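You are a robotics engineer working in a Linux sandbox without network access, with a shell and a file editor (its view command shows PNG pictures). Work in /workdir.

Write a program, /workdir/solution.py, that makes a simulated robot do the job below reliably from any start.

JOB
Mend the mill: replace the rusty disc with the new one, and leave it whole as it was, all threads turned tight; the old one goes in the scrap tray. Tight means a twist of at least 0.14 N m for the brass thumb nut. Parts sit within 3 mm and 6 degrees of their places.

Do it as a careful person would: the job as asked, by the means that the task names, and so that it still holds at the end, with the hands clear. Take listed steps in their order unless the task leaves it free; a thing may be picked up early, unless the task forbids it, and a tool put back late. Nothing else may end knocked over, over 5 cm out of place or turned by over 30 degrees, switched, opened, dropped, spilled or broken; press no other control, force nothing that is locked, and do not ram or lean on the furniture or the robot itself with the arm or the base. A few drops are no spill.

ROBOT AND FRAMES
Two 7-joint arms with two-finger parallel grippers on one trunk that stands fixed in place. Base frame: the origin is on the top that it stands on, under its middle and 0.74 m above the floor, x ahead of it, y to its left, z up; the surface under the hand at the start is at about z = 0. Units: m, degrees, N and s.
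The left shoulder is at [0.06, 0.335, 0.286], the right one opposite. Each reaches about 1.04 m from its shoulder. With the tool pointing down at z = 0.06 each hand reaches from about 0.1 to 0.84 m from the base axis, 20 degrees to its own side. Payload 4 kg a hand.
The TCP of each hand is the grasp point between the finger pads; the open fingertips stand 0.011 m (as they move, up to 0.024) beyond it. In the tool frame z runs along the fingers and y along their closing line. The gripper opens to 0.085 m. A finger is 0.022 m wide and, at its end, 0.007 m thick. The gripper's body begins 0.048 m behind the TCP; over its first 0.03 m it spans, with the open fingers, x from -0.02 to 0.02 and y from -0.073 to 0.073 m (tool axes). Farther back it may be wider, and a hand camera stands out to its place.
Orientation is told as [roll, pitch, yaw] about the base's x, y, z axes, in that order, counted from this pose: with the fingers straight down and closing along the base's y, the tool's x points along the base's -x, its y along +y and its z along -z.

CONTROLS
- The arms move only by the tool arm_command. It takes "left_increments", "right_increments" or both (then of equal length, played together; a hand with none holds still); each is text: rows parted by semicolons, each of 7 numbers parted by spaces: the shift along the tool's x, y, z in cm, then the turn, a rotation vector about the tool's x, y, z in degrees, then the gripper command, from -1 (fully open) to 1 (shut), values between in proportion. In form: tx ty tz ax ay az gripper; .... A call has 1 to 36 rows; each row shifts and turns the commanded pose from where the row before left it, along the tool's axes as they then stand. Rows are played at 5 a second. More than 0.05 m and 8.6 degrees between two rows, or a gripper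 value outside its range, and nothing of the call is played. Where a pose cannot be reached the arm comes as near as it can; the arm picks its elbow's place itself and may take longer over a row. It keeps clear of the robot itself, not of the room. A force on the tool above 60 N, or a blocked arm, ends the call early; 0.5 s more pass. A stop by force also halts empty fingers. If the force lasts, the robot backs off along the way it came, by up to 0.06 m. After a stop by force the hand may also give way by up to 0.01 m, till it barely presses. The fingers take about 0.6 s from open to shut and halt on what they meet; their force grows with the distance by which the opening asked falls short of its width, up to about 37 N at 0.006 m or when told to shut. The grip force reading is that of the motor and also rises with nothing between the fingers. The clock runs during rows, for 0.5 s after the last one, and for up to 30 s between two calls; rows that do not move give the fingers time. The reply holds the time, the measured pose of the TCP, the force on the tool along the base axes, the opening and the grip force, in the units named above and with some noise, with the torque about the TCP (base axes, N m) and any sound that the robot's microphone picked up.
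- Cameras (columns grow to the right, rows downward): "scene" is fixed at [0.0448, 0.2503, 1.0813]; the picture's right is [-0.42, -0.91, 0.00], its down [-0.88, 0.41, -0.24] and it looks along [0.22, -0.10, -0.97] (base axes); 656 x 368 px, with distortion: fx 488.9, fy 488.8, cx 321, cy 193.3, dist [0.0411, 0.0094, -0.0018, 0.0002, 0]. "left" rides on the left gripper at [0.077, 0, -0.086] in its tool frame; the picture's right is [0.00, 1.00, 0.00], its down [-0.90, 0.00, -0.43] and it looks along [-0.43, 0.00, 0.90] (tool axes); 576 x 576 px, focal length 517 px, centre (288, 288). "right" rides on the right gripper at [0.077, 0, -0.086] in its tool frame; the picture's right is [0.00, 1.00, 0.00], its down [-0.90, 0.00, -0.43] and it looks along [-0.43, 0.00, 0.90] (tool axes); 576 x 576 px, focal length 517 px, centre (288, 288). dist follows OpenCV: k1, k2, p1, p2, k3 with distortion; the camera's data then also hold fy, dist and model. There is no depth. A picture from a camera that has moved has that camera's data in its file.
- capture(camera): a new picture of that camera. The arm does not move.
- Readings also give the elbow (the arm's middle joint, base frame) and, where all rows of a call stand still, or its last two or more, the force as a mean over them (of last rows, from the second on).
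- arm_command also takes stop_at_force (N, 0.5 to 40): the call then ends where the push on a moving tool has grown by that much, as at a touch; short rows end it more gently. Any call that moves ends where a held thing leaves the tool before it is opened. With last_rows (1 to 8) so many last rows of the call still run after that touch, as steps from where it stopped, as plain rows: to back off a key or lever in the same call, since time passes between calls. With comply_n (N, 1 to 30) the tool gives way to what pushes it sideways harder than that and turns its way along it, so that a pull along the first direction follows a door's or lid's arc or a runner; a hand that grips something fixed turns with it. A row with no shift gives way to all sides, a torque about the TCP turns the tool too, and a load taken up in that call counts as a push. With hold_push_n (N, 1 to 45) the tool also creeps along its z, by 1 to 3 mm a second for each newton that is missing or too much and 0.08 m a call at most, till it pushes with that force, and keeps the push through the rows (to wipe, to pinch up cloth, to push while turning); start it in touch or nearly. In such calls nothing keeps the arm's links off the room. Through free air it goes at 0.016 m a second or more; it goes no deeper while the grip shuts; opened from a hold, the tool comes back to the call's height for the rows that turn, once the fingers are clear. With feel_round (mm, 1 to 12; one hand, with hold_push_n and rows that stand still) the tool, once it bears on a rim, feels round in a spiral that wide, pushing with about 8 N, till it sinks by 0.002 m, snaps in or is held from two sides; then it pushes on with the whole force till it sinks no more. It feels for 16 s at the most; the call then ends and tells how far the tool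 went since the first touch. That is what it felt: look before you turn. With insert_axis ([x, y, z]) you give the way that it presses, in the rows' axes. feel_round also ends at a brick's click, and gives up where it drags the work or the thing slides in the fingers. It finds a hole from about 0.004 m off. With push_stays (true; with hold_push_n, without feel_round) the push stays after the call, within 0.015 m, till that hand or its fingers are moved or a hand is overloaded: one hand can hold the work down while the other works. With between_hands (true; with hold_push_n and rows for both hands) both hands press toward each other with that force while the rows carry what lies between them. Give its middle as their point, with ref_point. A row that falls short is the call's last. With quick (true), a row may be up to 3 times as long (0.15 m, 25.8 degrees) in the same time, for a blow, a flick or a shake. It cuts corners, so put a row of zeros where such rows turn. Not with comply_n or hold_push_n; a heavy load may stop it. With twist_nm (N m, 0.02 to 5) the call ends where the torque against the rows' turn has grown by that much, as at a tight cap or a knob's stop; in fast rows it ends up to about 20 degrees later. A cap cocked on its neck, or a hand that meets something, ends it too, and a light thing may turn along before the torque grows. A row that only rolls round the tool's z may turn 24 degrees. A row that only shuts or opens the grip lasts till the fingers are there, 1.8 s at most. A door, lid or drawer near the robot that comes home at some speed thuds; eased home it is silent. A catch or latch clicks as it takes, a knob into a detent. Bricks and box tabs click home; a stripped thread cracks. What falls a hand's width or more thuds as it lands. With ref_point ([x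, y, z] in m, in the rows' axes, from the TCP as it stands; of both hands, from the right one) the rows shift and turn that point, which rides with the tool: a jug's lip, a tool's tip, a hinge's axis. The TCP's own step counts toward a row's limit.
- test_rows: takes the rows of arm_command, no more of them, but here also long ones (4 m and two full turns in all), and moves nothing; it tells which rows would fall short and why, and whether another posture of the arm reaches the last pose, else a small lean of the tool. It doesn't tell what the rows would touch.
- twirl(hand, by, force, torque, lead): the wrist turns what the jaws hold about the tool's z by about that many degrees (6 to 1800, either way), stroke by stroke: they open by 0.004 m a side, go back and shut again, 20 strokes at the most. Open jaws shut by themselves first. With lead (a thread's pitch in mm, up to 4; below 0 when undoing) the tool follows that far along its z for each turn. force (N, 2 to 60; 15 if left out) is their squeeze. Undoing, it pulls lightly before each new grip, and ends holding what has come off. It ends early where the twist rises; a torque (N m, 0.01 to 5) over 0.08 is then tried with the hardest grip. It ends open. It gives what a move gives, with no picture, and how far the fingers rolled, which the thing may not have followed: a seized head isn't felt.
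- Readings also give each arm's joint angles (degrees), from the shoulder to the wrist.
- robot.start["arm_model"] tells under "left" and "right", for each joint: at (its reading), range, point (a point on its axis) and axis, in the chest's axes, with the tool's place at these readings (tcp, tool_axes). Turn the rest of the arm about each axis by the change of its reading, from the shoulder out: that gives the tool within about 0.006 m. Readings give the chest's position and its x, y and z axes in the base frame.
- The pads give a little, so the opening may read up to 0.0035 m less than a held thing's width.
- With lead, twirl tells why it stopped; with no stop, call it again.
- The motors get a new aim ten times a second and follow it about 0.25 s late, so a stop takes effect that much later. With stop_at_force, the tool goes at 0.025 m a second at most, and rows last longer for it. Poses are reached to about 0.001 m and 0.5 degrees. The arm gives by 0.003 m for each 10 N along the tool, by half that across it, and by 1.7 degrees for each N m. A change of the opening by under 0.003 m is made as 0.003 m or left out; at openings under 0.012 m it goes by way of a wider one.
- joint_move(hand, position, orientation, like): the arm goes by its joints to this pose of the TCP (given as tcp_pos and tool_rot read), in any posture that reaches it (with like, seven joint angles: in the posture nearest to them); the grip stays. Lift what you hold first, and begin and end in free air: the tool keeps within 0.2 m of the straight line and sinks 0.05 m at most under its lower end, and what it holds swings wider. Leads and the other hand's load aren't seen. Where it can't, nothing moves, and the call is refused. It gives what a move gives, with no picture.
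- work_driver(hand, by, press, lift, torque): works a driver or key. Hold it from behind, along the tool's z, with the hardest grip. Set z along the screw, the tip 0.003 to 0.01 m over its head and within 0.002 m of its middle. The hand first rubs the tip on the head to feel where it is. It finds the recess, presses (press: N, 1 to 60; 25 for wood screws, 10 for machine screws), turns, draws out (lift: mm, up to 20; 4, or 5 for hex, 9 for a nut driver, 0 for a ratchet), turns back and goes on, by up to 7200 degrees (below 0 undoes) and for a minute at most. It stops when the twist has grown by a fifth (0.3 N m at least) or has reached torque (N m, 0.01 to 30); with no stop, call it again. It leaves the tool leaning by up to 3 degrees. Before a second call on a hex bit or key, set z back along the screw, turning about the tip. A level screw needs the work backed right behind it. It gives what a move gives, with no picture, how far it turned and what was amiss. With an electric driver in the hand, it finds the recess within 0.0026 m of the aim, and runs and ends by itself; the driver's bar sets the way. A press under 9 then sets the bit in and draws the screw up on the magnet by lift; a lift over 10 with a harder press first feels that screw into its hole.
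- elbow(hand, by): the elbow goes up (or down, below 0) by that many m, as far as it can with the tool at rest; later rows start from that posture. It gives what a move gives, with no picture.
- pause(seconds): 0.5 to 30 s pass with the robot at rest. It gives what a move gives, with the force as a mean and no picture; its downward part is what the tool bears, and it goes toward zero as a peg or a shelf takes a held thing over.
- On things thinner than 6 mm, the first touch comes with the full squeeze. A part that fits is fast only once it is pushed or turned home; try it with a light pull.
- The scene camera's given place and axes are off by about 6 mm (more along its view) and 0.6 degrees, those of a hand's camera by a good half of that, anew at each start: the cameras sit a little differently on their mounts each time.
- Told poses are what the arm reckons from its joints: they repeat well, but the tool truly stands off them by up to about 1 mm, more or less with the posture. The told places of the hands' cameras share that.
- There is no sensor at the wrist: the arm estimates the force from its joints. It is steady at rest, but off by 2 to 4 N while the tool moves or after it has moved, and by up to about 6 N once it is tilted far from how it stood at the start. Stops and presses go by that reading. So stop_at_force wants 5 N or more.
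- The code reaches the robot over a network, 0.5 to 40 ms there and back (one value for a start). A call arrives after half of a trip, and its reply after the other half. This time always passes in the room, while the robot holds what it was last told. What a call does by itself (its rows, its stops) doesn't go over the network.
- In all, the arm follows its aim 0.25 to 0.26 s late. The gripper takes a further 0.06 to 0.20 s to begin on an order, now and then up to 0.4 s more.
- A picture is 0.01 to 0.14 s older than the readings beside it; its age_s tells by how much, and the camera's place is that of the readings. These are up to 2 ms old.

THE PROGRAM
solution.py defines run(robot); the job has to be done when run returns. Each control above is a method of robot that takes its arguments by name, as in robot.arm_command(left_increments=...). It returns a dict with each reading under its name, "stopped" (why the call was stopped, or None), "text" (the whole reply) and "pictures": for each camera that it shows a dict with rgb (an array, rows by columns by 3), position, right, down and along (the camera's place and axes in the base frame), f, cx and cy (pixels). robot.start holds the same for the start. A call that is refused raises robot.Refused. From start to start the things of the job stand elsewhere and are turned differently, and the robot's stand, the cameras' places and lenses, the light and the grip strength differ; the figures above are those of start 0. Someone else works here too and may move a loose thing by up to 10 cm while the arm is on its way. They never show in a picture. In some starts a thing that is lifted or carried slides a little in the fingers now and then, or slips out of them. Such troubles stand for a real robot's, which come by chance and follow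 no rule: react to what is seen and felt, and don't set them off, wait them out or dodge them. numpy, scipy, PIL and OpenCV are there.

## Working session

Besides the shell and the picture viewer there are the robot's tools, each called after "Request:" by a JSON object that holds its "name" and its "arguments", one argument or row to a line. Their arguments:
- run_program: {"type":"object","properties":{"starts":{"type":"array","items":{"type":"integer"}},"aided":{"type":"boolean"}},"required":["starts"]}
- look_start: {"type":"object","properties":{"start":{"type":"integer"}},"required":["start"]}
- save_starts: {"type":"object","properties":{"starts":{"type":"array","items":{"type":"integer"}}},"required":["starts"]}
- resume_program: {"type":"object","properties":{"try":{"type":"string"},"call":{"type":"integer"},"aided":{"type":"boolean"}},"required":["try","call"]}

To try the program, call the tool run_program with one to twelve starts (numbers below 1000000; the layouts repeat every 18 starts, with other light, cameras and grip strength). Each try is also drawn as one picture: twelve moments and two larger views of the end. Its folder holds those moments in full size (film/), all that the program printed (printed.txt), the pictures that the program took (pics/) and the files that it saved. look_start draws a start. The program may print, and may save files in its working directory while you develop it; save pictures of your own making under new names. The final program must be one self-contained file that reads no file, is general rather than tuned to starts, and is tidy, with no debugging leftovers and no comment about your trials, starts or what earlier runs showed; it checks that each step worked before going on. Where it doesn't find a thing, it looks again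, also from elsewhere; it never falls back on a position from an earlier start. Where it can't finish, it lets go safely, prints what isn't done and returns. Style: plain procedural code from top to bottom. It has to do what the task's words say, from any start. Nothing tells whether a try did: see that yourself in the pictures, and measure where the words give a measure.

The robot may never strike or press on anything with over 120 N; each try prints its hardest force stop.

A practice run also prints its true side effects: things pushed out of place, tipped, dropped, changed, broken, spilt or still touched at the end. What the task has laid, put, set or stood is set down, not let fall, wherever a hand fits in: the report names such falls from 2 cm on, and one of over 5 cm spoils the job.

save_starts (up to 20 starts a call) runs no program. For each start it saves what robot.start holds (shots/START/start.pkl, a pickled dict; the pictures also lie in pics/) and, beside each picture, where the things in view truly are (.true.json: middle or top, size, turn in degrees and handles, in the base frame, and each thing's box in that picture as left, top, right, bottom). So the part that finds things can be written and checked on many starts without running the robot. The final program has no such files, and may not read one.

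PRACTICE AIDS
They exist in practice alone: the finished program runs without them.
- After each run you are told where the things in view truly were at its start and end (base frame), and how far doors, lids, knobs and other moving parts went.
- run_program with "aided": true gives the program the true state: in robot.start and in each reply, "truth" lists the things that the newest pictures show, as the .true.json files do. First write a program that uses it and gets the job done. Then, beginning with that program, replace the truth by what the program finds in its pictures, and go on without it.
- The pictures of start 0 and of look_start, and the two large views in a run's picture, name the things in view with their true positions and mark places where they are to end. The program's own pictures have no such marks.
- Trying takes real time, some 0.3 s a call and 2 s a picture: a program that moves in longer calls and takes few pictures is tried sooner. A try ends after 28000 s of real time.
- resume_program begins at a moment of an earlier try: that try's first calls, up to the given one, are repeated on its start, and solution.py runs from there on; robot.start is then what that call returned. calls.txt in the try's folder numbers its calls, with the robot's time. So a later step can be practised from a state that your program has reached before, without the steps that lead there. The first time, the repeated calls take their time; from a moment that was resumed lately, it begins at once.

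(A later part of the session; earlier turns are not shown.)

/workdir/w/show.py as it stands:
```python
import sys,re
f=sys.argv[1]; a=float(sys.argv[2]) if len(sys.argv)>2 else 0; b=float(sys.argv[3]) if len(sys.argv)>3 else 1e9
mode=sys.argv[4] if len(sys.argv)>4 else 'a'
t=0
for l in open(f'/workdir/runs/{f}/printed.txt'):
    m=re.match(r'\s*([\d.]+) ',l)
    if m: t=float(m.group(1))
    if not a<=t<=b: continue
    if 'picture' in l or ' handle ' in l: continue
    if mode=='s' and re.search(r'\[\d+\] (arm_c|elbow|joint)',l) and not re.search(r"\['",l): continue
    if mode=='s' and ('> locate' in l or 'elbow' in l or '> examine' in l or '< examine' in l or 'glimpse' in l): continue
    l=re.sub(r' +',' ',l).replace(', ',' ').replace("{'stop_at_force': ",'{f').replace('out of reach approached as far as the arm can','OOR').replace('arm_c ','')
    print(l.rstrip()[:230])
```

Request:
{"name": "run_program", "arguments": {
  "starts": [1,4,10,14],
  "aided": true
}}

```text
start 1: the program ran to its end; ended at 872 s after 320 calls; force stops 0; side effects: none; picture: runs/027_start1/film.png
truly, at the start (base frame, m): food mill bowl middle [0.317, 0.185, 0.059], turned -71.0 degrees; new disc middle [0.4, -0.06, 0.025], turned 152.0 degrees; mill crank middle [0.332, 0.129, 0.098], turned -71.0 degrees; brass thumb nut middle [0.327, 0.141, 0.116], turned -71.0 degrees; rusty disc middle [0.327, 0.141, 0.075], turned -71.0 degrees; scrap tray top [0.36, -0.23, 0.004], turned -90.0 degrees; scrap tray middle [0.36, -0.23, 0.011], turned -90.0 degrees; leaflet middle [0.613, 0.285, 0.133], turned -81.0 degrees
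truly, at the end (base frame, m): food mill bowl middle [0.318, 0.184, 0.059], turned -71.0 degrees; new disc middle [0.328, 0.141, 0.075], turned 175.0 degrees; mill crank middle [0.333, 0.128, 0.098], turned -71.0 degrees; brass thumb nut middle [0.329, 0.14, 0.116], turned 172.0 degrees; rusty disc middle [0.361, -0.23, 0.029], turned -120.0 degrees; scrap tray top [0.36, -0.23, 0.004], turned -90.0 degrees; leaflet middle [0.613, 0.285, 0.133], turned -81.0 degrees; crank rest middle [0.37, 0.446, 0.03], turned -90.0 degrees; scrap tray middle [0.36, -0.23, 0.011], turned -90.0 degrees
4] w 0.042 q [25, 18, -11, 122, 5, 39, -64] e [180, 279, 686] 
 854.2   [309] twirl l 1 {'by': 30, 'lead': 1.25, 'torque': 0.16} [327.1, 140.3, 135.7] [0.0, 0.0, -165.5] F [0.4, 0.3, -0.4] w 0.0444 q [24, 18, -13, 122, 6, 40, -57] e [181, 281, 685] ['fingers rolled: 1.0', 'strokes: 2', 'stopped: the twist at the wrist rose to the torque asked for']
 855.4   [310] arm_c l 1  [327.1, 140.3, 135.7] [0.0, 0.0, -165.5] F [0.3, 0.3, -0.4] w 0.0411 q [24, 18, -13, 122, 6, 40, -57] e [181, 281, 685] 
 855.4   [311] picture left
 855.4   - track [view mill 0.45] = True (327.9 140.2 0.0 y-70.5 t0.0) q 0.97 TRUE c(318 184 59) y-71.0 t0 z[0.0, 0.118] 
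 855.4   - track [view nut 0.25] = True (327.5 140.0 106.5 y-70.5 t0.0) q 0.67 s0.80 TRUE c(329 140 116) y178.0 t0 z[0.107, 0.125] 
 857.6   [312] arm_c l 7  [327.4, 140.0, 135.8] [-0.1, 0.1, 143.4] F [-0.2, 0.7, 0.8] w 0.0411 q [14, 19, -26, 122, 13, 40, -13] e [196, 300, 682] 
 860.0   [313] arm_c l 9  [327.6, 140.1, 135.9] [0.1, -0.1, -156.3] F [-0.5, -0.2, -0.3] w 0.0411 q [26, 18, -10, 122, 4, 39, -64] e [177, 277, 686] 
 861.1   [314] arm_c l 1  [327.5, 140.4, 135.9] [0.0, -0.1, -156.3] F [-1.8, 0.6, 1.2] w 0.0299 q [26, 18, -10, 122, 4, 39, -64] e [177, 277, 686] 
 863.2   [315] arm_c l 8  [328.5, 140.2, 134.8] [0.2, 0.1, -175.2] F [-1.8, 1.7, 5.9] w 0.0293 q [22, 18, -14, 122, 7, 39, -47] e [183, 283, 684] 
 864.5   [316] arm_c l 1  [328.5, 140.2, 134.8] [0.2, 0.1, -175.2] F [-0.5, 0.5, 0.8] w 0.0425 q [23, 18, -14, 122, 7, 39, -47] e [183, 283, 684] 
 864.5   [317] picture left
 864.5   - track [view mill 0.45] = True (328.0 140.1 0.0 y-70.5 t0.0) q 0.96 TRUE c(318 184 59) y-71.0 t0 z[0.0, 0.118] 
 864.5   - track [view nut 0.25] = True (327.9 140.1 106.8 y-70.5 t0.0) q 0.83 TRUE c(329 140 116) y172.0 t0 z[0.107, 0.125] 
 868.7   [318] arm_c l 18 {'stop_at_force': 10} [328.0, 140.0, 212.1] [0.2, 0.1, -176.2] F [-1.4, -0.5, -1.5] w 0.0425 q [20, 10, -16, 114, 3, 55, -42] e [131, 308, 700] 
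 868.7 < tighten  = True  2.8s
The mill is mended.
 868.7 > withdraw [] 
 868.7   > park [left [[0.328 0.14  0.   ] [0.369 0.445 0.   ] [ 0.36  -0.229  0.   ] [0.328 0.14  0.05 ] [0.328 0.141 0.055] [0.328 0.14  0.107] [ 0.36  -0.23   0.004]]] 
 870.7     [319] joint l 1  [373.1, 233.1, 296.7] [0.1, 0.0, -178.2] F [1.1, -0.4, 0.0] w 0.0425 q [12, 4, -4, 104, 0, 71, -19] e [90, 329, 705] 
 872.4     [320] joint l 1  [363.5, 334.5, 380.7] [-0.1, 0.1, -179.7] F [0.6, 0.2, 1.4] w 0.0425 q [3, -1, 4, 94, 0, 86, 0] e [49, 336, 706]

start 4: the program ran to its end; ended at 1060 s after 396 calls; force stops 0; side effects: none; picture: runs/027_start4/film.png
truly, at the start (base frame, m): food mill bowl middle [0.451, 0.016, 0.059], turned -8.0 degrees; new disc middle [0.703, -0.008, 0.025], turned 106.0 degrees; mill crank middle [0.508, 0.004, 0.098], turned -8.0 degrees; brass thumb nut middle [0.495, 0.005, 0.116], turned -8.0 degrees; rusty disc middle [0.495, 0.005, 0.075], turned -8.0 degrees; scrap tray top [0.88, 0.01, 0.004], turned 0.0 degrees; leaflet middle [0.597, 0.307, 0.133], turned 5.0 degrees; crank rest middle [0.205, 0.02, 0.03], turned 0.0 degrees
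truly, at the end (base frame, m): food mill bowl middle [0.452, 0.022, 0.059], turned -13.0 degrees; new disc middle [0.494, 0.007, 0.075], turned 92.0 degrees; mill crank middle [0.507, 0.004, 0.098], turned -12.0 degrees; brass thumb nut middle [0.494, 0.007, 0.116], turned -129.0 degrees; rusty disc middle [0.879, 0.013, 0.029], turned 82.0 degrees; scrap tray top [0.88, 0.01, 0.004], turned 0.0 degrees; leaflet middle [0.597, 0.307, 0.133], turned 5.0 degrees
 36, -1, 71, 0, 72, 60] e [263, -182, 623] 
1034.5     [386] arm_c r 2 {'stop_at_force': 10} [494.0, 8.2, 215.3] [-0.1, -0.1, -81.5] F [0.7, 1.8, 1.3] w 0.0416 q [37, 36, -1, 71, 0, 72, 60] e [263, -182, 623] 
1034.5     [387] picture right
1034.5     - track [view mill 0.45] = True (494.1 7.9 0.0 y-11.4 t0.0) q 0.93 TRUE c(451 21 59) y-12.0 t0 z[0.0, 0.118] 
1034.5     - track [view nut 0.25] = True (494.3 7.7 106.4 y-11.4 t0.0) q 0.83 TRUE c(495 7 116) y-128.0 t0 z[0.107, 0.125] 
1038.5     [388] arm_c r 17 {'stop_at_force': 10} [493.7, 8.2, 135.5] [-0.1, -0.2, -81.5] F [-0.6, 0.1, 1.0] w 0.0416 q [36, 41, -1, 78, 1, 60, 59] e [286, -166, 601] 
1038.5     [389] picture right
1038.5     - track [view nut 0.25] = True (494.3 7.6 106.6 y-11.4 t0.0) q 0.82 TRUE c(495 7 116) y-128.0 t0 z[0.107, 0.125] 
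1039.5     [390] arm_c r 2 {'stop_at_force': 10} [493.7, 8.2, 135.4] [-0.1, -0.1, -81.5] F [-0.7, -0.3, 0.7] w 0.0416 q [36, 41, -1, 78, 1, 60, 59] e [286, -166, 601] 
1050.8   [391] twirl r 1 {'by': 360, 'lead': 1.25, 'torque': 0.16} [494.0, 8.3, 135.7] [-0.2, -0.2, -83.3] F [0.5, -0.1, 0.7] w 0.0444 q [36, 41, -1, 78, 1, 60, 57] e [286, -166, 601] ['fingers rolled: 1.0', 'strokes: 2', 'stopped: the twist at the wrist rose to the torque asked for']
1052.0   [392] arm_c r 1  [494.1, 8.3, 135.7] [-0.2, -0.2, -83.3] F [0.7, -0.2, 0.6] w 0.0412 q [36, 41, -1, 78, 1, 60, 57] e [286, -166, 601] 
1052.0   [393] picture right
1052.0   - track [view mill 0.45] = True (494.1 7.6 0.0 y-11.4 t0.0) q 0.97 TRUE c(452 22 59) y-13.0 t0 z[0.0, 0.118] 
1052.0   - track [view nut 0.25] = False (494.1 7.6 106.6 y-11.4 t0.0) q 0.84 TRUE c(494 7 116) y-129.0 t0 z[0.107, 0.125] 
1052.0 > recover [nut the nut is not where it was] 
Trying again: the nut is not where it was.
1055.4   [394] arm_c r 14 {'stop_at_force': 10} [493.9, 8.2, 196.4] [-0.2, -0.2, -83.3] F [-0.1, -0.6, 1.8] w 0.0412 q [36, 37, -2, 73, 1, 69, 57] e [270, -180, 618] 
Stopped: there is too much trouble with the nut. Not done: nut turned tight.
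1055.4 > withdraw [] 
1055.4   > park [right [[0.494 0.008 0.   ] [0.494 0.008 0.05 ] [0.879 0.012 0.   ] [0.205 0.019 0.   ] [0.493 0.008 0.055] [0.494 0.008 0.107] [0.878 0.014 0.004]]] 
1057.6     [395] joint r 1  [474.1, -191.9, 287.7] [-0.1, 0.0, -131.9] F [0.5, 0.2, 2.1] w 0.0412 q [18, 18, 0, 87, 0, 74, 30] e [190, -293, 684] 
1059.7     [396] joint r 1  [360.7, -335.9, 379.8] [0.1, -0.1, 180.0] F [-0.1, 1.2, 1.1] w 0.0412 q [3, -1, 4, 95, 0, 87, 1] e [47, -336, 706]

start 10: the program ran to its end; ended at 993 s after 372 calls; force stops 0; side effects: none; picture: runs/027_start10/film.png
truly, at the start (base frame, m): food mill bowl middle [0.283, 0.188, 0.059], turned -112.0 degrees; new disc middle [0.412, -0.065, 0.025], turned 106.0 degrees; mill crank middle [0.257, 0.136, 0.098], turned -112.0 degrees; brass thumb nut middle [0.262, 0.148, 0.116], turned -112.0 degrees; rusty disc middle [0.262, 0.148, 0.075], turned -112.0 degrees; scrap tray top [0.36, -0.23, 0.004], turned -90.0 degrees; leaflet middle [0.615, 0.058, 0.133], turned -88.0 degrees; crank rest middle [0.37, 0.445, 0.03], turned -90.0 degrees; scrap tray middle [0.36, -0.23, 0.011], turned -90.0 degrees
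truly, at the end (base frame, m): food mill bowl middle [0.283, 0.182, 0.059], turned -121.0 degrees; new disc middle [0.257, 0.146, 0.075], turned 121.0 degrees; mill crank middle [0.25, 0.135, 0.098], turned -121.0 degrees; brass thumb nut middle [0.256, 0.146, 0.116], turned 147.0 degrees; rusty disc middle [0.36, -0.23, 0.029], turned -165.0 degrees; scrap tray top [0.36, -0.23, 0.004], turned -90.0 degrees; scrap tray middle [0.36, -0.23, 0.011], turned -90.0 degrees; crank rest middle [0.37, 0.445, 0.03], turned -90.0 degrees
.2] w 0.0411 q [35, 11, -8, 131, 2, 36, -63] e [133, 285, 698] 
 973.9   [361] twirl l 1 {'by': 30, 'lead': 1.25, 'torque': 0.16} [256.8, 146.2, 135.7] [0.0, -0.1, -164.6] F [-1.8, 0.1, -0.5] w 0.0444 q [35, 11, -9, 132, 3, 36, -61] e [133, 286, 697] ['fingers rolled: 2.0', 'strokes: 2', 'stopped: the twist at the wrist rose to the torque asked for']
 975.1   [362] arm_c l 1  [256.8, 146.2, 135.7] [0.0, -0.1, -164.6] F [-2.0, 0.1, -0.5] w 0.0411 q [35, 11, -9, 132, 3, 36, -61] e [133, 286, 697] 
 975.1   [363] picture left
 975.1   - track [view mill 0.45] = True (256.7 145.7 0.0 y-113.9 t0.0) q 1.00 TRUE c(283 182 59) y-121.0 t0 z[0.0, 0.118] 
 975.1   - track [view nut 0.25] = True (256.5 145.6 106.7 y-113.9 t0.0) q 0.70 TRUE c(257 146 116) y150.0 t0 z[0.107, 0.125] 
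 977.4   [364] arm_c l 8  [256.8, 145.6, 135.4] [-0.3, -0.1, 136.4] F [-2.4, 0.9, -0.9] w 0.0411 q [25, 12, -20, 131, 8, 36, -8] e [145, 295, 697] 
 979.7   [365] arm_c l 9  [256.9, 145.4, 135.8] [0.0, -0.2, -163.6] F [-0.9, -0.3, 1.0] w 0.0411 q [35, 11, -8, 131, 2, 36, -62] e [133, 285, 698] 
 980.6   [366] arm_c l 1  [256.6, 146.0, 135.8] [-0.1, -0.2, -163.6] F [-2.8, 2.5, 0.9] w 0.0292 q [35, 11, -8, 131, 2, 36, -62] e [133, 285, 698] 
 982.7   [367] arm_c l 8  [256.8, 146.0, 134.4] [-0.1, -0.1, 177.3] F [-2.7, 3.7, 5.5] w 0.03 q [32, 12, -12, 131, 4, 36, -45] e [137, 288, 696] 
 984.1   [368] arm_c l 1  [256.9, 146.0, 134.4] [-0.1, -0.1, 177.3] F [-1.2, 1.5, 0.0] w 0.0422 q [32, 12, -12, 131, 4, 36, -45] e [137, 288, 696] 
 984.1   [369] picture left
 984.1   - track [view mill 0.45] = True (256.6 145.7 0.0 y-113.9 t0.0) q 1.00 TRUE c(283 182 59) y-121.0 t0 z[0.0, 0.118] 
 984.1   - track [view nut 0.25] = True (256.4 145.8 107.0 y-113.9 t0.0) q 0.88 TRUE c(256 146 116) y147.0 t0 z[0.107, 0.125] 
 988.1   [370] arm_c l 17 {'stop_at_force': 10} [257.0, 145.5, 212.6] [-0.1, 0.0, 176.8] F [-1.0, 0.3, -0.7] w 0.0422 q [30, 2, -13, 123, 0, 54, -40] e [77, 326, 706] 
 988.1 < tighten  = True  1.9s
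The mill is mended.
 988.1 > withdraw [] 
 988.1   > park [left [[0.257 0.146 0.   ] [0.257 0.146 0.05 ] [ 0.36 -0.23  0.  ] [0.369 0.445 0.   ] [0.258 0.147 0.055] [0.256 0.146 0.107] [ 0.36  -0.23   0.004]]] 
 990.2     [371] joint l 1  [359.0, 331.8, 296.3] [0.2, 0.1, -159.3] F [-1.7, 0.8, -0.9] w 0.0422 q [7, 0, 8, 108, 0, 71, -19] e [60, 335, 706] 
 993.2     [372] joint l 1  [276.5, 539.0, 379.8] [-0.1, 0.0, -135.0] F [-0.3, -0.5, 0.2] w 0.0422 q [-33, -2, 10, 95, 0, 86, -1] e [44, 326, 706]

start 14: the program ran to its end; ended at 829 s after 307 calls; force stops 0; side effects: none; picture: runs/027_start14/film.png
truly, at the start (base frame, m): food mill bowl middle [0.292, 0.206, 0.059], turned -120.0 degrees; new disc middle [0.276, -0.048, 0.025], turned 85.0 degrees; mill crank middle [0.259, 0.158, 0.098], turned -120.0 degrees; brass thumb nut middle [0.266, 0.169, 0.116], turned -120.0 degrees; rusty disc middle [0.266, 0.169, 0.075], turned -120.0 degrees; scrap tray top [0.36, -0.23, 0.004], turned -90.0 degrees; crank rest middle [0.37, 0.445, 0.03], turned -90.0 degrees; scrap tray middle [0.36, -0.23, 0.011], turned -90.0 degrees; leaflet middle [0.655, 0.178, 0.133], turned -96.0 degrees
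truly, at the end (base frame, m): food mill bowl middle [0.289, 0.204, 0.059], turned -122.0 degrees; new disc middle [0.262, 0.169, 0.075], turned 95.0 degrees; mill crank middle [0.255, 0.157, 0.098], turned -123.0 degrees; brass thumb nut middle [0.262, 0.168, 0.116], turned 149.0 degrees; rusty disc middle [0.36, -0.23, 0.029], turned -179.0 degrees; scrap tray top [0.36, -0.23, 0.004], turned -90.0 degrees; crank rest middle [0.37, 0.445, 0.03], turned -90.0 degrees; scrap tray middle [0.36, -0.23, 0.011], turned -90.0 degrees; leaflet middle [0.655, 0.178, 0.133], turned -96.0 degrees
w 0.0413 q [19, 11, -22, 133, 7, 36, -66] e [137, 309, 699] 
 811.4   [296] twirl l 1 {'by': 30, 'lead': 1.25, 'torque': 0.16} [261.1, 168.4, 135.7] [0.2, 0.0, -161.1] F [-1.0, 2.0, -1.8] w 0.0444 q [19, 11, -22, 133, 7, 35, -65] e [137, 309, 699] ['fingers rolled: 1.0', 'strokes: 2', 'stopped: the twist at the wrist rose to the torque asked for']
 812.7   [297] arm_c l 1  [261.1, 168.4, 135.6] [0.2, 0.0, -161.1] F [-0.9, 2.0, -1.8] w 0.0413 q [19, 11, -22, 133, 7, 35, -65] e [137, 309, 699] 
 812.7   [298] picture left
 812.7   - track [view mill 0.45] = True (261.3 168.6 0.0 y-120.3 t0.0) q 1.00 TRUE c(289 204 59) y-122.0 t0 z[0.0, 0.118] 
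 812.7   - track [view nut 0.25] = True (261.2 168.6 106.8 y-120.3 t0.0) q 0.70 TRUE c(262 168 116) y154.0 t0 z[0.107, 0.125] 
 814.7   [299] arm_c l 7  [260.9, 168.7, 135.7] [0.0, 0.0, 139.8] F [-0.3, 0.7, -0.8] w 0.0413 q [9, 13, -34, 133, 12, 36, -11] e [150, 322, 697] 
 817.0   [300] arm_c l 9  [261.4, 168.4, 135.6] [0.3, -0.1, -160.0] F [-0.4, 1.0, -1.3] w 0.0413 q [20, 11, -20, 133, 6, 35, -65] e [137, 308, 698] 
 818.0   [301] arm_c l 1  [261.6, 168.5, 135.6] [-0.1, -0.3, -160.0] F [-0.3, 1.3, -0.8] w 0.0293 q [20, 11, -20, 133, 6, 36, -65] e [137, 307, 699] 
 820.1   [302] arm_c l 8  [262.2, 168.6, 134.7] [0.0, -0.2, -179.4] F [-2.2, 2.1, 3.7] w 0.03 q [17, 12, -24, 133, 8, 36, -48] e [142, 310, 698] 
 821.4   [303] arm_c l 1  [262.2, 168.6, 134.6] [0.0, -0.1, -179.3] F [-1.7, 1.6, -1.1] w 0.042 q [17, 12, -24, 133, 8, 36, -48] e [142, 310, 698] 
 821.4   [304] picture left
 821.4   - track [view mill 0.45] = True (261.0 168.8 0.0 y-120.3 t0.0) q 1.00 TRUE c(289 204 59) y-122.0 t0 z[0.0, 0.118] 
 821.4   - track [view nut 0.25] = True (260.8 168.8 106.6 y-120.3 t0.0) q 0.88 TRUE c(262 168 116) y149.0 t0 z[0.107, 0.125] 
 825.6   [305] arm_c l 18 {'stop_at_force': 10} [261.6, 168.8, 213.0] [0.0, -0.1, -179.8] F [0.2, 0.9, -1.8] w 0.042 q [13, 1, -24, 124, 0, 54, -39] e [68, 333, 707] 
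 825.6 < tighten  = True  3.0s
The mill is mended.
 825.6 > withdraw [] 
 825.6   > park [left [[0.261 0.169 0.   ] [0.261 0.169 0.05 ] [ 0.36  -0.229  0.   ] [0.37  0.445 0.   ] [0.261 0.17  0.055] [0.261 0.169 0.107] [ 0.359 -0.23   0.004]]] 
 827.5     [306] joint l 1  [337.0, 234.9, 296.5] [-0.2, 0.2, -179.9] F [-0.2, 1.4, -1.5] w 0.042 q [4, 0, -14, 109, 0, 71, -18] e [55, 336, 707] 
 829.2     [307] joint l 1  [363.4, 334.9, 380.0] [-0.1, 0.3, -179.9] F [-1.2, 1.1, -1.4] w 0.042 q [-5, -1, -4, 94, 0, 86, 1] e [48, 334, 706]
```

```bash
cd /workdir; grep -n "Trying again\|Stopped\|REFUSED" runs/027_start*/printed.txt; python3 w/show.py 027_start4 760 1060 s | cut -c1-200 | tail -80
```

```text
runs/027_start10/printed.txt:335:Trying again: the new disc is not where it was.
runs/027_start10/printed.txt:580:Trying again: the nut is not where it was.
runs/027_start4/printed.txt:559:Trying again: the nut is not where it was.
runs/027_start4/printed.txt:601:Trying again: the nut is not where it was.
runs/027_start4/printed.txt:656:Trying again: the nut is not where it was.
runs/027_start4/printed.txt:704:Trying again: the nut is not where it was.
runs/027_start4/printed.txt:706:Stopped: there is too much trouble with the nut. Not done: nut turned tight.
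 785.7 [303] twirl r 1 {'by': 360 'lead': 1.25 'torque': 0.16} [495.4 6.6 138.3] [-0.3 -0.1 98.3] F [0.6 -0.6 1.6] w 0.0444 q [50 41 22 79 -16 61 -106] e [246 -117 597] ['fingers rolled: 360.0' 'strok
 786.9 - track [view mill 0.45] = True (495.1 7.7 0.0 y-7.0 t0.0) q 0.88 TRUE c(451 17 59) y-7.0 t0 z[0.0 0.118]
 786.9 - track [view nut 0.25] = True (495.0 8.5 108.5 y-7.0 t0.0) q 0.57 s0.74 TRUE c(496 7 118) y-127.0 t0 z[0.109 0.127]
 815.6 [308] twirl r 1 {'by': 360 'lead': 1.25 'torque': 0.16} [495.5 7.3 136.5] [0.2 0.1 98.4] F [-0.7 -0.8 1.2] w 0.0444 q [49 42 21 78 -16 62 -106] e [249 -116 595] ['fingers rolled: 360.0' 'stroke
 816.8 - track [view mill 0.45] = True (495.1 7.6 0.0 y-7.0 t0.0) q 0.95 TRUE c(452 17 59) y-7.0 t0 z[0.0 0.118]
 816.8 - track [view nut 0.25] = True (495.2 8.1 107.6 y-7.0 t0.0) q 0.53 s0.65 TRUE c(496 7 117) y-127.0 t0 z[0.108 0.126]
 853.0 [313] twirl r 1 {'by': 360 'lead': 1.25 'torque': 0.16} [495.6 7.4 135.0] [0.3 0.4 167.3] F [-0.2 0.9 1.7] w 0.0444 q [40 41 4 78 -2 60 -48] e [276 -153 601] ['fingers rolled: 325.0' 'strokes: 
 854.2 - track [view mill 0.45] = True (495.3 7.9 0.0 y-7.0 t0.0) q 1.00 TRUE c(452 17 59) y-7.0 t0 z[0.0 0.118]
 854.2 - track [view nut 0.25] = True (495.3 7.9 106.8 y-7.0 t0.0) q 0.59 s0.67 TRUE c(496 7 116) y-118.0 t0 z[0.107 0.125]
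 870.3 [318] twirl r 1 {'by': 30 'lead': 1.25 'torque': 0.16} [495.1 8.0 136.2] [-0.1 0.1 -82.6] F [0.9 1.0 1.2] w 0.0444 q [24 44 -24 77 18 62 46] e [327 -215 590] ['fingers rolled: 0.0' 'strokes: 2'
 871.5 - track [view mill 0.45] = True (495.3 8.0 0.0 y-7.0 t0.0) q 0.98 TRUE c(452 17 59) y-7.0 t0 z[0.0 0.118]
 871.5 - track [view nut 0.25] = False (495.3 8.0 106.8 y-7.0 t0.0) q 0.77 TRUE c(496 7 116) y-126.0 t0 z[0.107 0.125]
 871.5 > recover [nut the nut is not where it was]
Trying again: the nut is not where it was.
 874.7 > tighten []
 874.7 > bring [nut mill]
 892.1 - find [[view view view] mill [0.495 0.008 0. ] 0.15] = [(494.9 8.1 -0.4 y0.0 t0.0) 0.985] TRUE c(452 17 59) y-7.0 t0 z[0.0 0.118]
 907.0 - find [[view view view] nut [0.495 0.008 0.107] 0.15] = [(495.0 7.9 106.2 y-6.9 t0.0) 0.791] TRUE c(496 7 116) y-126.0 t0 z[0.107 0.125]
 907.0 > reach_for [right nut (-0.1 0.2 29.0 y105.2 t180.0)]
 912.8 - track [view mill 0.45] = True (494.9 8.0 0.0 y-6.9 t0.0) q 0.96 TRUE c(452 17 59) y-7.0 t0 z[0.0 0.118]
 912.8 - track [view nut 0.25] = True (495.0 7.7 106.3 y-6.9 t0.0) q 0.83 TRUE c(496 7 116) y-126.0 t0 z[0.107 0.125]
 916.8 - track [view nut 0.25] = False (495.0 7.7 106.3 y-6.9 t0.0) q 0.82 TRUE c(496 7 116) y-126.0 t0 z[0.107 0.125]
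 916.8 > recover [nut the nut is not where it was]
Trying again: the nut is not where it was.
 920.1 > tighten []
 920.1 > bring [nut mill]
 936.9 - find [[view view view] mill [0.495 0.008 0. ] 0.15] = [(494.7 8.1 -0.4 y0.0 t0.0) 0.983] TRUE c(452 17 59) y-7.0 t0 z[0.0 0.118]
 952.0 - find [[view view view] nut [0.495 0.008 0.106] 0.15] = [(495.1 8.0 106.5 y-6.9 t0.0) 0.809] TRUE c(496 7 116) y-126.0 t0 z[0.107 0.125]
 952.0 > reach_for [right nut (-0.4 0.1 29.0 y105.2 t180.0)]
 957.8 - track [view mill 0.45] = True (495.2 7.9 0.0 y-6.9 t0.0) q 0.96 TRUE c(452 17 59) y-7.0 t0 z[0.0 0.118]
 957.8 - track [view nut 0.25] = True (495.4 7.7 106.2 y-6.9 t0.0) q 0.90 TRUE c(496 7 116) y-126.0 t0 z[0.107 0.125]
 962.0 - track [view nut 0.25] = True (495.4 7.6 106.3 y-6.9 t0.0) q 0.82 TRUE c(496 7 116) y-126.0 t0 z[0.107 0.125]
 974.2 [362] twirl r 1 {'by': 360 'lead': 1.25 'torque': 0.16} [494.5 7.9 135.1] [-0.1 -0.2 -82.1] F [0.6 -0.6 2.1] w 0.0444 q [37 41 0 78 0 60 59] e [285 -164 601] ['fingers rolled: 0.0' 'strokes: 2'
 975.4 - track [view mill 0.45] = True (494.5 7.9 0.0 y-6.9 t0.0) q 0.98 TRUE c(451 19 59) y-10.0 t0 z[0.0 0.118]
 975.4 - track [view nut 0.25] = True (494.5 7.7 106.8 y-6.9 t0.0) q 0.77 TRUE c(495 7 116) y-127.0 t0 z[0.107 0.125]
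 991.2 [367] twirl r 1 {'by': 30 'lead': 1.25 'torque': 0.16} [494.3 7.9 135.4] [0.0 -0.1 -82.9] F [-0.8 1.0 0.3] w 0.0444 q [36 41 -1 78 1 60 58] e [285 -168 601] ['fingers rolled: 1.0' 'strokes: 2' 
 992.4 - track [view mill 0.45] = True (494.2 7.8 0.0 y-6.9 t0.0) q 0.98 TRUE c(451 21 59) y-12.0 t0 z[0.0 0.118]
 992.4 - track [view nut 0.25] = False (494.2 7.8 106.8 y-6.9 t0.0) q 0.83 TRUE c(495 7 116) y-128.0 t0 z[0.107 0.125]
 992.4 > recover [nut the nut is not where it was]
Trying again: the nut is not where it was.
 995.9 > tighten []
 995.9 > bring [nut mill]
1013.0 - find [[view view view] mill [0.494 0.008 0. ] 0.15] = [(493.7 7.9 -0.4 y0.0 t0.0) 0.99] TRUE c(451 21 59) y-12.0 t0 z[0.0 0.118]
1028.4 - find [[view view view] nut [0.494 0.008 0.107] 0.15] = [(494.0 7.8 106.4 y-11.4 t0.0) 0.817] TRUE c(495 7 116) y-128.0 t0 z[0.107 0.125]
1028.4 > reach_for [right nut (-0.2 0.0 29.0 y109.8 t180.0)]
1034.5 - track [view mill 0.45] = True (494.1 7.9 0.0 y-11.4 t0.0) q 0.93 TRUE c(451 21 59) y-12.0 t0 z[0.0 0.118]
1034.5 - track [view nut 0.25] = True (494.3 7.7 106.4 y-11.4 t0.0) q 0.83 TRUE c(495 7 116) y-128.0 t0 z[0.107 0.125]
1038.5 - track [view nut 0.25] = True (494.3 7.6 106.6 y-11.4 t0.0) q 0.82 TRUE c(495 7 116) y-128.0 t0 z[0.107 0.125]
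1050.8 [391] twirl r 1 {'by': 360 'lead': 1.25 'torque': 0.16} [494.0 8.3 135.7] [-0.2 -0.2 -83.3] F [0.5 -0.1 0.7] w 0.0444 q [36 41 -1 78 1 60 57] e [286 -166 601] ['fingers rolled: 1.0' 'strokes: 2
1052.0 - track [view mill 0.45] = True (494.1 7.6 0.0 y-11.4 t0.0) q 0.97 TRUE c(452 22 59) y-13.0 t0 z[0.0 0.118]
1052.0 - track [view nut 0.25] = False (494.1 7.6 106.6 y-11.4 t0.0) q 0.84 TRUE c(494 7 116) y-129.0 t0 z[0.107 0.125]
1052.0 > recover [nut the nut is not where it was]
Trying again: the nut is not where it was.
Stopped: there is too much trouble with the nut. Not done: nut turned tight.
1055.4 > withdraw []
1055.4 > park [right [[0.494 0.008 0. ] [0.494 0.008 0.05 ] [0.879 0.012 0. ] [0.205 0.019 0. ] [0.493 0.008 0.055] [0.494 0.008 0.107] [0.878 0.014 0.004]]]
```

```bash
cd /workdir && python3 w/show.py 027_start10 0 1060 s | grep -v "track \[view nut\|measure_load" | cut -c1-170 | head -170
```

```text
 0.0 > survey []
 0.0 - find [[view] mill [0.5 0.05] 0.6] = [(265.1 151.7 -7.2 y0.0 t0.0) 0.975] TRUE c(283 188 59) y-112.0 t0 z[0.0 0.118]
 0.0 - find [[view] new disc [0.5 0.05] 0.6] = [(411.4 -61.8 0.0 y0.0 t0.0) 0.819] TRUE c(412 -65 25) y106.0 t0 z[0.0 0.05] 1.6s
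 0.0 - find [[view] tray [0.5 0.05] 0.6] = [(356.0 -222.9 0.0 y179.4 t0.0) 0.964] TRUE c(360 -230 11) y-90.0 t0 z[0.0 0.022]
 0.0 - find [[view] rest [0.5 0.05] 0.6] = [(372.3 447.5 0.0 y-90.6 t0.0) 0.875] TRUE c(370 445 30) y-90.0 t0 z[0.0 0.06]
 0.0 > find_crank []
 0.0 > park [right [0.265 0.152 0. ]]
 43.8 - calibrate [[view view view view view view] arr(11200 4 4)] = True [ 0.22 -1.9 -2.41] [ 0.31 -0.12 -0.24] 3.0s
 43.8 - find [[view view view view view view] mill [0.265 0.152 0. ] 0.15] = [(262.3 148.1 -0.0 y0.0 t0.0) 0.979] TRUE c(283 188 59) y-112.0 t0 z[0.0 0.118] 1.7s
 62.6 > bring [nut table]
 62.6 > pick_up [nut table]
 62.6 > unscrew []
 62.6 > reach_for [left nut (-0.0 0.0 29.0 y-52.6 t180.0)]
 79.2 - track [view mill 0.45] = True (262.5 148.2 0.0 y-111.6 t0.0) q 0.99 TRUE c(283 188 59) y-112.0 t0 z[0.0 0.118]
 85.1 - track [view mill 0.45] = True (262.4 148.3 0.0 y-111.6 t0.0) q 1.00 TRUE c(283 188 59) y-112.0 t0 z[0.0 0.118]
 105.4 - track [view mill 0.45] = True (261.9 148.2 0.0 y-111.6 t0.0) q 1.00 TRUE c(283 188 59) y-112.0 t0 z[0.0 0.118]
 123.5 - track [view mill 0.45] = True (261.8 148.0 0.0 y-111.6 t0.0) q 1.00 TRUE c(283 188 59) y-112.0 t0 z[0.0 0.118]
 141.9 - track [view mill 0.45] = True (261.7 148.0 0.0 y-111.6 t0.0) q 1.00 TRUE c(283 188 59) y-112.0 t0 z[0.0 0.118]
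 160.7 - track [view mill 0.45] = True (261.8 148.0 0.0 y-111.6 t0.0) q 1.00 TRUE c(283 188 59) y-112.0 t0 z[0.0 0.118]
 178.6 - track [view mill 0.45] = True (261.8 148.0 0.0 y-111.6 t0.0) q 1.00 TRUE c(283 188 59) y-112.0 t0 z[0.0 0.118]
 196.8 - track [view mill 0.45] = True (261.7 148.0 0.0 y-111.6 t0.0) q 1.00 TRUE c(283 188 59) y-112.0 t0 z[0.0 0.118]
 207.7 [81] l 11 {f6} [261.6 148.4 142.0] [-0.1 0.0 -100.5] F [-1.5 0.6 -1.4] w 0.0296 q [74 11 38 132 -11 39 -107] e [91 245 697] ['stopped in row 4 (left hand): the for
 217.4 - track [view mill 0.45] = True (261.4 148.1 0.0 y-111.6 t0.0) q 1.00 TRUE c(282 188 59) y-112.0 t0 z[0.0 0.118]
 228.3 [90] l 11 {f6} [260.8 147.5 142.3] [-0.1 0.1 -99.9] F [-1.3 -1.6 -0.5] w 0.0292 q [73 11 36 132 -10 39 -108] e [92 247 696] ['stopped in row 5 (left hand): the for
 237.8 - track [view mill 0.45] = True (260.5 146.7 0.0 y-111.6 t0.0) q 1.00 TRUE c(282 187 59) y-112.0 t0 z[0.0 0.118]
 249.6 - track [view mill] = True (260.5 146.5 0.0 y-111.6 t0.0) q 0.93 TRUE c(282 187 59) y-112.0 t0 z[0.0 0.118]
 249.6 < unscrew = left 5.5s
 249.6 < pick_up = table 5.5s
 249.6 > set_down [table]
 271.1 [107] l 5 {f6} [220.1 -59.7 28.9] [-0.3 1.6 96.7] F [-1.0 0.9 0.4] w 0.0292 q [66 38 0 112 0 26 15] e [168 90 614] ['stopped in row 5 (left hand): the force on the
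 276.1 > bring [crank rest]
 300.5 - find [[view view view] rest [0.372 0.448 0. ] 0.15] = [(369.4 445.2 0.0 y90.2 t0.0) 0.75] TRUE c(370 445 30) y-90.0 t0 z[0.0 0.06]
 300.5 > pick_up [crank rest]
 300.5 > plan_move [crank rest]
 300.5 < plan_move = [left (-0.0 0.0 54.7 y180.0 t180.0) rest]
 300.5 > reach_for [left crank (-0.0 0.0 54.7 y180.0 t180.0)]
 309.1 - track [view mill 0.45] = True (260.6 146.6 0.0 y-111.6 t0.0) q 0.91 TRUE c(282 187 59) y-112.0 t0 z[0.0 0.118]
 309.1 - track [view crank 0.25] = True (261.2 147.3 55.3 y-111.6 t1.6) q 0.76 TRUE c(255 134 98) y-112.0 t3 z[0.052 0.144]
 313.2 - track [view crank 0.25] = True (260.9 147.3 54.8 y-111.6 t1.8) q 0.73 TRUE c(255 134 98) y-112.0 t3 z[0.052 0.144]
 315.3 < pick_up = rest
 315.3 > set_down [rest]
 327.5 - track [view rest 0.45] = True (368.7 445.5 0.0 y90.2 t0.0) q 0.93 TRUE c(370 445 30) y-90.0 t0 z[0.0 0.06]
 335.5 [139] l 19 {f6} [370.1 446.0 68.5] [0.1 -0.5 -164.2] F [-1.0 -0.3 0.5] w 0.0248 q [-20 27 0 126 0 27 5] e [239 402 660] ['stopped in row 19 (left hand): the force 
 340.5 - track [view rest 0.45] = True (369.1 445.1 0.0 y90.1 t0.0) q 0.57 s0.60 TRUE c(370 445 30) y-90.0 t0 z[0.0 0.06]
 340.5 - track [view crank] = True (370.6 445.5 14.9 y-164.0 t2.9) q 0.82 TRUE c(356 442 57) y-164.0 t4 z[0.01 0.105]
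 340.5 > bring [old disc tray]
 340.5 > park [left [0.261 0.147 0. ]]
 378.7 - calibrate [[view view view view view view] arr(11200 4 4)] = True [ 1.18 4.62 -5.99] [0.05 0.11 0.03] 2.4s
 378.7 - find [[view view view view view view] mill [0.261 0.147 0. ] 0.15] = [(259.8 146.1 -0.0 y0.0 t0.0) 0.965] TRUE c(282 187 59) y-112.0 t0 z[0.0 0.118]
 398.4 - find [[view view view] tray [ 0.356 -0.223 0. ] 0.15] = [(359.8 -230.0 0.0 y-90.0 t0.0) 0.632] TRUE c(360 -230 11) y-90.0 t0 z[0.0 0.022]
 398.4 > pick_up [old disc tray]
 398.4 > plan_move [old disc tray]
 398.4 < plan_move = [right (-0.0 0.0 49.7 y180.0 t180.0) tray]
 398.4 > reach_for [right old disc (-0.0 0.0 49.7 y180.0 t180.0)]
 408.9 - track [view mill 0.45] = True (259.6 146.3 0.0 y-112.1 t0.0) q 0.95 TRUE c(282 187 59) y-112.0 t0 z[0.0 0.118]
 414.3 < pick_up = tray
 414.3 > set_down [tray]
 430.1 [180] r 10 {f6} [359.1 -230.4 53.3] [-0.1 0.0 -165.1] F [-1.1 0.9 1.8] w 0.0181 q [18 28 0 130 0 21 -2] e [252 -272 655] ['stopped in row 10 (right hand): the forc
 434.9 - track [view tray 0.45] = True (360.2 -229.9 0.0 y-89.9 t0.0) q 0.86 TRUE c(360 -230 11) y-90.0 t0 z[0.0 0.022]
 434.9 - track [view old disc] = True (360.2 -230.3 4.0 y-164.9 t0.0) q 0.87 TRUE c(360 -230 29) y-165.0 t0 z[0.004 0.054]
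 434.9 > bring [new disc mill]
 454.8 - find [[view view view] new disc [ 0.411 -0.062 0. ] 0.15] = [(411.7 -65.4 0.0 y0.0 t0.0) 0.941] TRUE c(412 -65 25) y106.0 t0 z[0.0 0.05]
 454.8 > pick_up [new disc mill]
 454.8 > plan_move [new disc mill]
 454.8 < plan_move = [right (-0.0 0.0 49.7 y180.0 t180.0) mill]
 454.8 > reach_for [right new disc (-0.0 0.0 49.7 y180.0 t180.0)]
 465.3 - track [view new disc 0.25] = True (411.8 -65.4 0.0 y-135.0 t0.0) q 0.95 TRUE c(412 -65 25) y106.0 t0 z[0.0 0.05]
 469.6 - track [view new disc 0.25] = False (411.8 -65.4 0.0 y-135.0 t0.0) q 0.09 s0.16 TRUE c(341 -74 25) y106.0 t0 z[0.0 0.05]
 469.6 > recover [new disc the new disc is not where it was]
Trying again: the new disc is not where it was.
 496.6 - find [[view view view] mill [0.26 0.146 0. ] 0.15] = [(259.9 145.9 -0.3 y0.0 t0.0) 0.979] TRUE c(282 187 59) y-112.0 t0 z[0.0 0.118]
 513.7 - find [[view view view] new disc [ 0.412 -0.065 0. ] 0.15] = [(340.7 -74.6 0.0 y0.0 t0.0) 0.875] TRUE c(341 -74 25) y106.0 t0 z[0.0 0.05]
 528.7 - find [[view view view] new disc [ 0.341 -0.075 0. ] 0.15] = [(340.9 -74.4 0.0 y0.0 t0.0) 0.853] TRUE c(341 -74 25) y106.0 t0 z[0.0 0.05]
 528.7 > pick_up [new disc mill]
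 528.7 > plan_move [new disc mill]
 528.7 < plan_move = [right (-0.0 0.0 49.7 y180.0 t180.0) mill] 1.6s
 528.7 > reach_for [right new disc (-0.0 0.0 49.7 y180.0 t180.0)]
 540.3 - track [view new disc 0.25] = True (341.0 -74.4 0.0 y-135.0 t0.0) q 0.85 TRUE c(341 -74 25) y106.0 t0 z[0.0 0.05]
 544.5 - track [view new disc 0.25] = True (340.7 -74.2 0.0 y-135.0 t0.0) q 0.78 TRUE c(341 -74 25) y106.0 t0 z[0.0 0.05]
 546.7 < pick_up = mill 1.8s
 546.7 > set_down [mill]
 556.3 - track [view mill 0.45] = True (259.8 146.2 0.0 y-112.1 t0.0) q 1.00 TRUE c(282 187 59) y-112.0 t0 z[0.0 0.118]
 563.5 [237] r 27 {f6} [260.4 146.1 99.7] [0.0 0.2 -112.1] F [-0.8 -0.6 2.2] w 0.017 q [66 40 -1 88 1 50 0] e [174 -84 606] ['stopped in row 27 (right hand): the force on
 568.7 - track [view mill 0.45] = True (259.7 146.2 0.0 y-112.1 t0.0) q 0.96 TRUE c(282 187 59) y-112.0 t0 z[0.0 0.118]
 568.7 - track [view new disc] = True (259.9 146.2 49.9 y-112.1 t0.0) q 0.79 TRUE c(261 147 75) y130.0 t0 z[0.05 0.1]
 568.7 > bring [crank mill]
 589.2 - find [[view view view] mill [0.26 0.146 0. ] 0.15] = [(259.7 145.9 -0.4 y0.0 t0.0) 0.99] TRUE c(282 187 59) y-112.0 t0 z[0.0 0.118]
 589.2 > pick_up [crank mill]
 589.2 > plan_move [crank mill]
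 589.2 > park [right [0.371 0.446 0.015]]
 598.3 < plan_move = [left (-0.0 0.0 54.7 y180.0 t180.0) mill]
 598.3 > reach_for [left crank (-0.0 0.0 54.7 y180.0 t180.0)]
 602.4 - track [view rest 0.45] = True (369.2 445.4 0.0 y90.1 t0.0) q 0.60 s0.57 TRUE c(370 445 30) y-90.0 t0 z[0.0 0.06]
 602.4 - track [view crank 0.25] = True (370.7 445.9 15.1 y-164.0 t3.1) q 0.83 TRUE c(356 442 57) y-164.0 t4 z[0.01 0.105]
 606.7 - track [view crank 0.25] = True (370.4 445.7 14.5 y-164.1 t3.4) q 0.88 TRUE c(356 442 57) y-164.0 t4 z[0.01 0.105]
 608.8 < pick_up = mill
 608.8 > set_down [mill]
 624.2 - track [view mill 0.45] = True (260.7 146.4 0.0 y-112.1 t0.0) q 0.96 TRUE c(282 187 59) y-112.0 t0 z[0.0 0.118]
 631.2 [266] l 26 {f6} [260.2 146.7 109.3] [0.4 0.1 -112.0] F [-2.5 1.9 1.5] w 0.0248 q [42 15 0 134 0 29 -111] e [148 258 691] ['stopped in row 26 (left hand): the force
 636.4 - track [view mill 0.45] = True (260.5 146.6 0.0 y-112.1 t0.0) q 0.90 TRUE c(282 187 59) y-112.0 t0 z[0.0 0.118]
 636.4 - track [view crank] = True (261.5 147.5 55.0 y-112.3 t1.3) q 0.77 TRUE c(256 135 98) y-113.0 t2 z[0.052 0.144]
 636.4 > bring [nut mill]
 636.4 > pick_up [nut mill]
 636.4 > plan_move [nut mill]
 636.4 < plan_move = [left (-0.0 0.0 28.7 y180.0 t180.0) mill]
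 636.4 > reach_for [left nut (-0.0 0.0 28.7 y180.0 t180.0)]
 656.5 < pick_up = mill 2.0s
 656.5 > set_down [mill]
 667.6 - track [view mill 0.45] = True (260.4 146.6 0.0 y-112.1 t0.0) q 0.97 TRUE c(282 187 59) y-112.0 t0 z[0.0 0.118]
 671.9 [286] l 6 {f6} [261.2 146.0 142.7] [0.2 -0.7 142.7] F [-0.5 -0.5 1.1] w 0.0292 q [42 11 0 130 0 39 -4] e [123 280 698] ['stopped in row 6 (left hand): the force on
 676.9 - track [view mill 0.45] = True (260.2 145.8 0.0 y-112.1 t0.0) q 0.99 TRUE c(281 186 59) y-112.0 t0 z[0.0 0.118]
 676.9 > tighten []
 676.9 > bring [nut mill]
 676.9 > reach_for [left nut (-0.1 0.0 29.0 y-125.8 t180.0)]
 681.5 - track [view mill 0.45] = True (260.1 145.6 0.0 y-112.1 t0.0) q 0.97 TRUE c(281 186 59) y-112.0 t0 z[0.0 0.118]
 710.5 [296] twirl l 1 {'by': 360 'lead': 1.25 'torque': 0.16} [259.2 146.2 140.8] [-0.1 -0.2 17.2] F [-1.4 1.1 -1.3] w 0.0444 q [-11 26 -70 130 35 46 79] e [236 375 666]
 711.7 - track [view mill 0.45] = True (258.9 145.9 0.0 y-112.1 t0.0) q 0.98 TRUE c(281 186 59) y-113.0 t0 z[0.0 0.118]
 740.4 [301] twirl l 1 {'by': 360 'lead': 1.25 'torque': 0.16} [258.3 146.1 140.5] [-0.1 -0.2 16.8] F [-1.9 1.1 -0.7] w 0.0444 q [-11 26 -70 130 36 46 79] e [237 375 665]
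 741.6 - track [view mill 0.45] = True (258.6 145.9 0.0 y-112.1 t0.0) q 0.98 TRUE c(280 186 59) y-113.0 t0 z[0.0 0.118]
 770.9 [306] twirl l 1 {'by': 360 'lead': 1.25 'torque': 0.16} [259.3 146.0 138.5] [-0.1 0.4 16.5] F [-1.7 0.3 0.9] w 0.0444 q [-11 27 -69 130 35 45 80] e [240 375 663] [
 772.1 - track [view mill 0.45] = True (259.0 145.7 0.0 y-112.1 t0.0) q 0.96 TRUE c(280 185 59) y-113.0 t0 z[0.0 0.118]
 801.1 [311] twirl l 1 {'by': 360 'lead': 1.25 'torque': 0.16} [259.1 146.1 137.7] [0.0 -0.1 17.0] F [-1.0 0.4 0.0] w 0.0444 q [-10 26 -69 130 35 45 79] e [238 372 665] [
 802.3 - track [view mill 0.45] = True (258.9 145.8 0.0 y-112.1 t0.0) q 0.96 TRUE c(280 185 59) y-113.0 t0 z[0.0 0.118]
 831.3 [316] twirl l 1 {'by': 360 'lead': 1.25 'torque': 0.16} [258.3 145.9 137.4] [-0.2 -0.2 16.6] F [-0.4 0.9 0.0] w 0.0444 q [-10 26 -69 130 36 45 79] e [239 372 665] 
 832.5 - track [view mill 0.45] = True (258.5 145.8 0.0 y-112.1 t0.0) q 0.98 TRUE c(280 185 59) y-113.0 t0 z[0.0 0.118]
 868.1 [321] twirl l 1 {'by': 360 'lead': 1.25 'torque': 0.16} [258.2 146.4 134.6] [0.4 0.0 29.0] F [-1.3 0.3 -1.1] w 0.0444 q [-7 25 -65 130 34 44 69] e [232 363 668] ['
 869.3 - track [view mill 0.45] = True (257.2 145.8 0.0 y-112.1 t0.0) q 1.00 TRUE c(279 185 59) y-114.0 t0 z[0.0 0.118]
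 886.6 [326] twirl l 1 {'by': 30 'lead': 1.25 'torque': 0.16} [257.5 146.2 135.7] [0.1 -0.1 -164.3] F [-0.8 -0.1 0.2] w 0.0455 q [25 12 -20 131 7 36 -66] e [144 297 697] 
 887.9 - track [view mill 0.45] = True (257.0 145.6 0.0 y-112.1 t0.0) q 1.00 TRUE c(279 185 59) y-114.0 t0 z[0.0 0.118]
 897.9 - track [view mill 0.45] = True (256.9 145.8 0.0 y-112.1 t0.0) q 1.00 TRUE c(279 185 59) y-114.0 t0 z[0.0 0.118]
 897.9 > recover [nut the nut is not where it was]
Trying again: the nut is not where it was.
 901.3 > tighten []
 901.3 > bring [nut mill]
 919.1 - find [[view view view] mill [0.257 0.146 0. ] 0.15] = [(257.1 145.7 -0.2 y0.0 t0.0) 0.985] TRUE c(279 185 59) y-114.0 t0 z[0.0 0.118]
 934.5 - find [[view view view] nut [0.257 0.146 0.107] 0.15] = [(257.0 145.8 106.9 y-113.9 t0.0) 0.817] TRUE c(257 146 116) y153.0 t0 z[0.107 0.125]
 934.5 > reach_for [left nut (0.0 0.1 29.0 y130.5 t180.0)]
 940.3 - track [view mill 0.45] = True (257.1 145.5 0.0 y-113.9 t0.0) q 0.98 TRUE c(279 185 59) y-114.0 t0 z[0.0 0.118]
 956.8 [356] twirl l 1 {'by': 360 'lead': 1.25 'torque': 0.16} [256.6 145.9 135.5] [-0.1 -0.1 -163.6] F [-2.2 0.1 0.9] w 0.0444 q [35 11 -9 131 3 36 -62] e [133 285 697] 
 958.0 - track [view mill 0.45] = True (256.8 145.7 0.0 y-113.9 t0.0) q 1.00 TRUE c(282 183 59) y-118.0 t0 z[0.0 0.118]
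 973.9 [361] twirl l 1 {'by': 30 'lead': 1.25 'torque': 0.16} [256.8 146.2 135.7] [0.0 -0.1 -164.6] F [-1.8 0.1 -0.5] w 0.0444 q [35 11 -9 132 3 36 -61] e [133 286 697] [
 975.1 - track [view mill 0.45] = True (256.7 145.7 0.0 y-113.9 t0.0) q 1.00 TRUE c(283 182 59) y-121.0 t0 z[0.0 0.118]
 984.1 - track [view mill 0.45] = True (256.6 145.7 0.0 y-113.9 t0.0) q 1.00 TRUE c(283 182 59) y-121.0 t0 z[0.0 0.118]
 988.1 < tighten = True 1.9s
The mill is mended.
 988.1 > withdraw []
 988.1 > park [left [[0.257 0.146 0. ] [0.257 0.146 0.05 ] [ 0.36 -0.23 0. ] [0.369 0.445 0. ] [0.258 0.147 0.055] [0.256 0.146 0.107] [ 0.36 -0.23 0.004]]]
```

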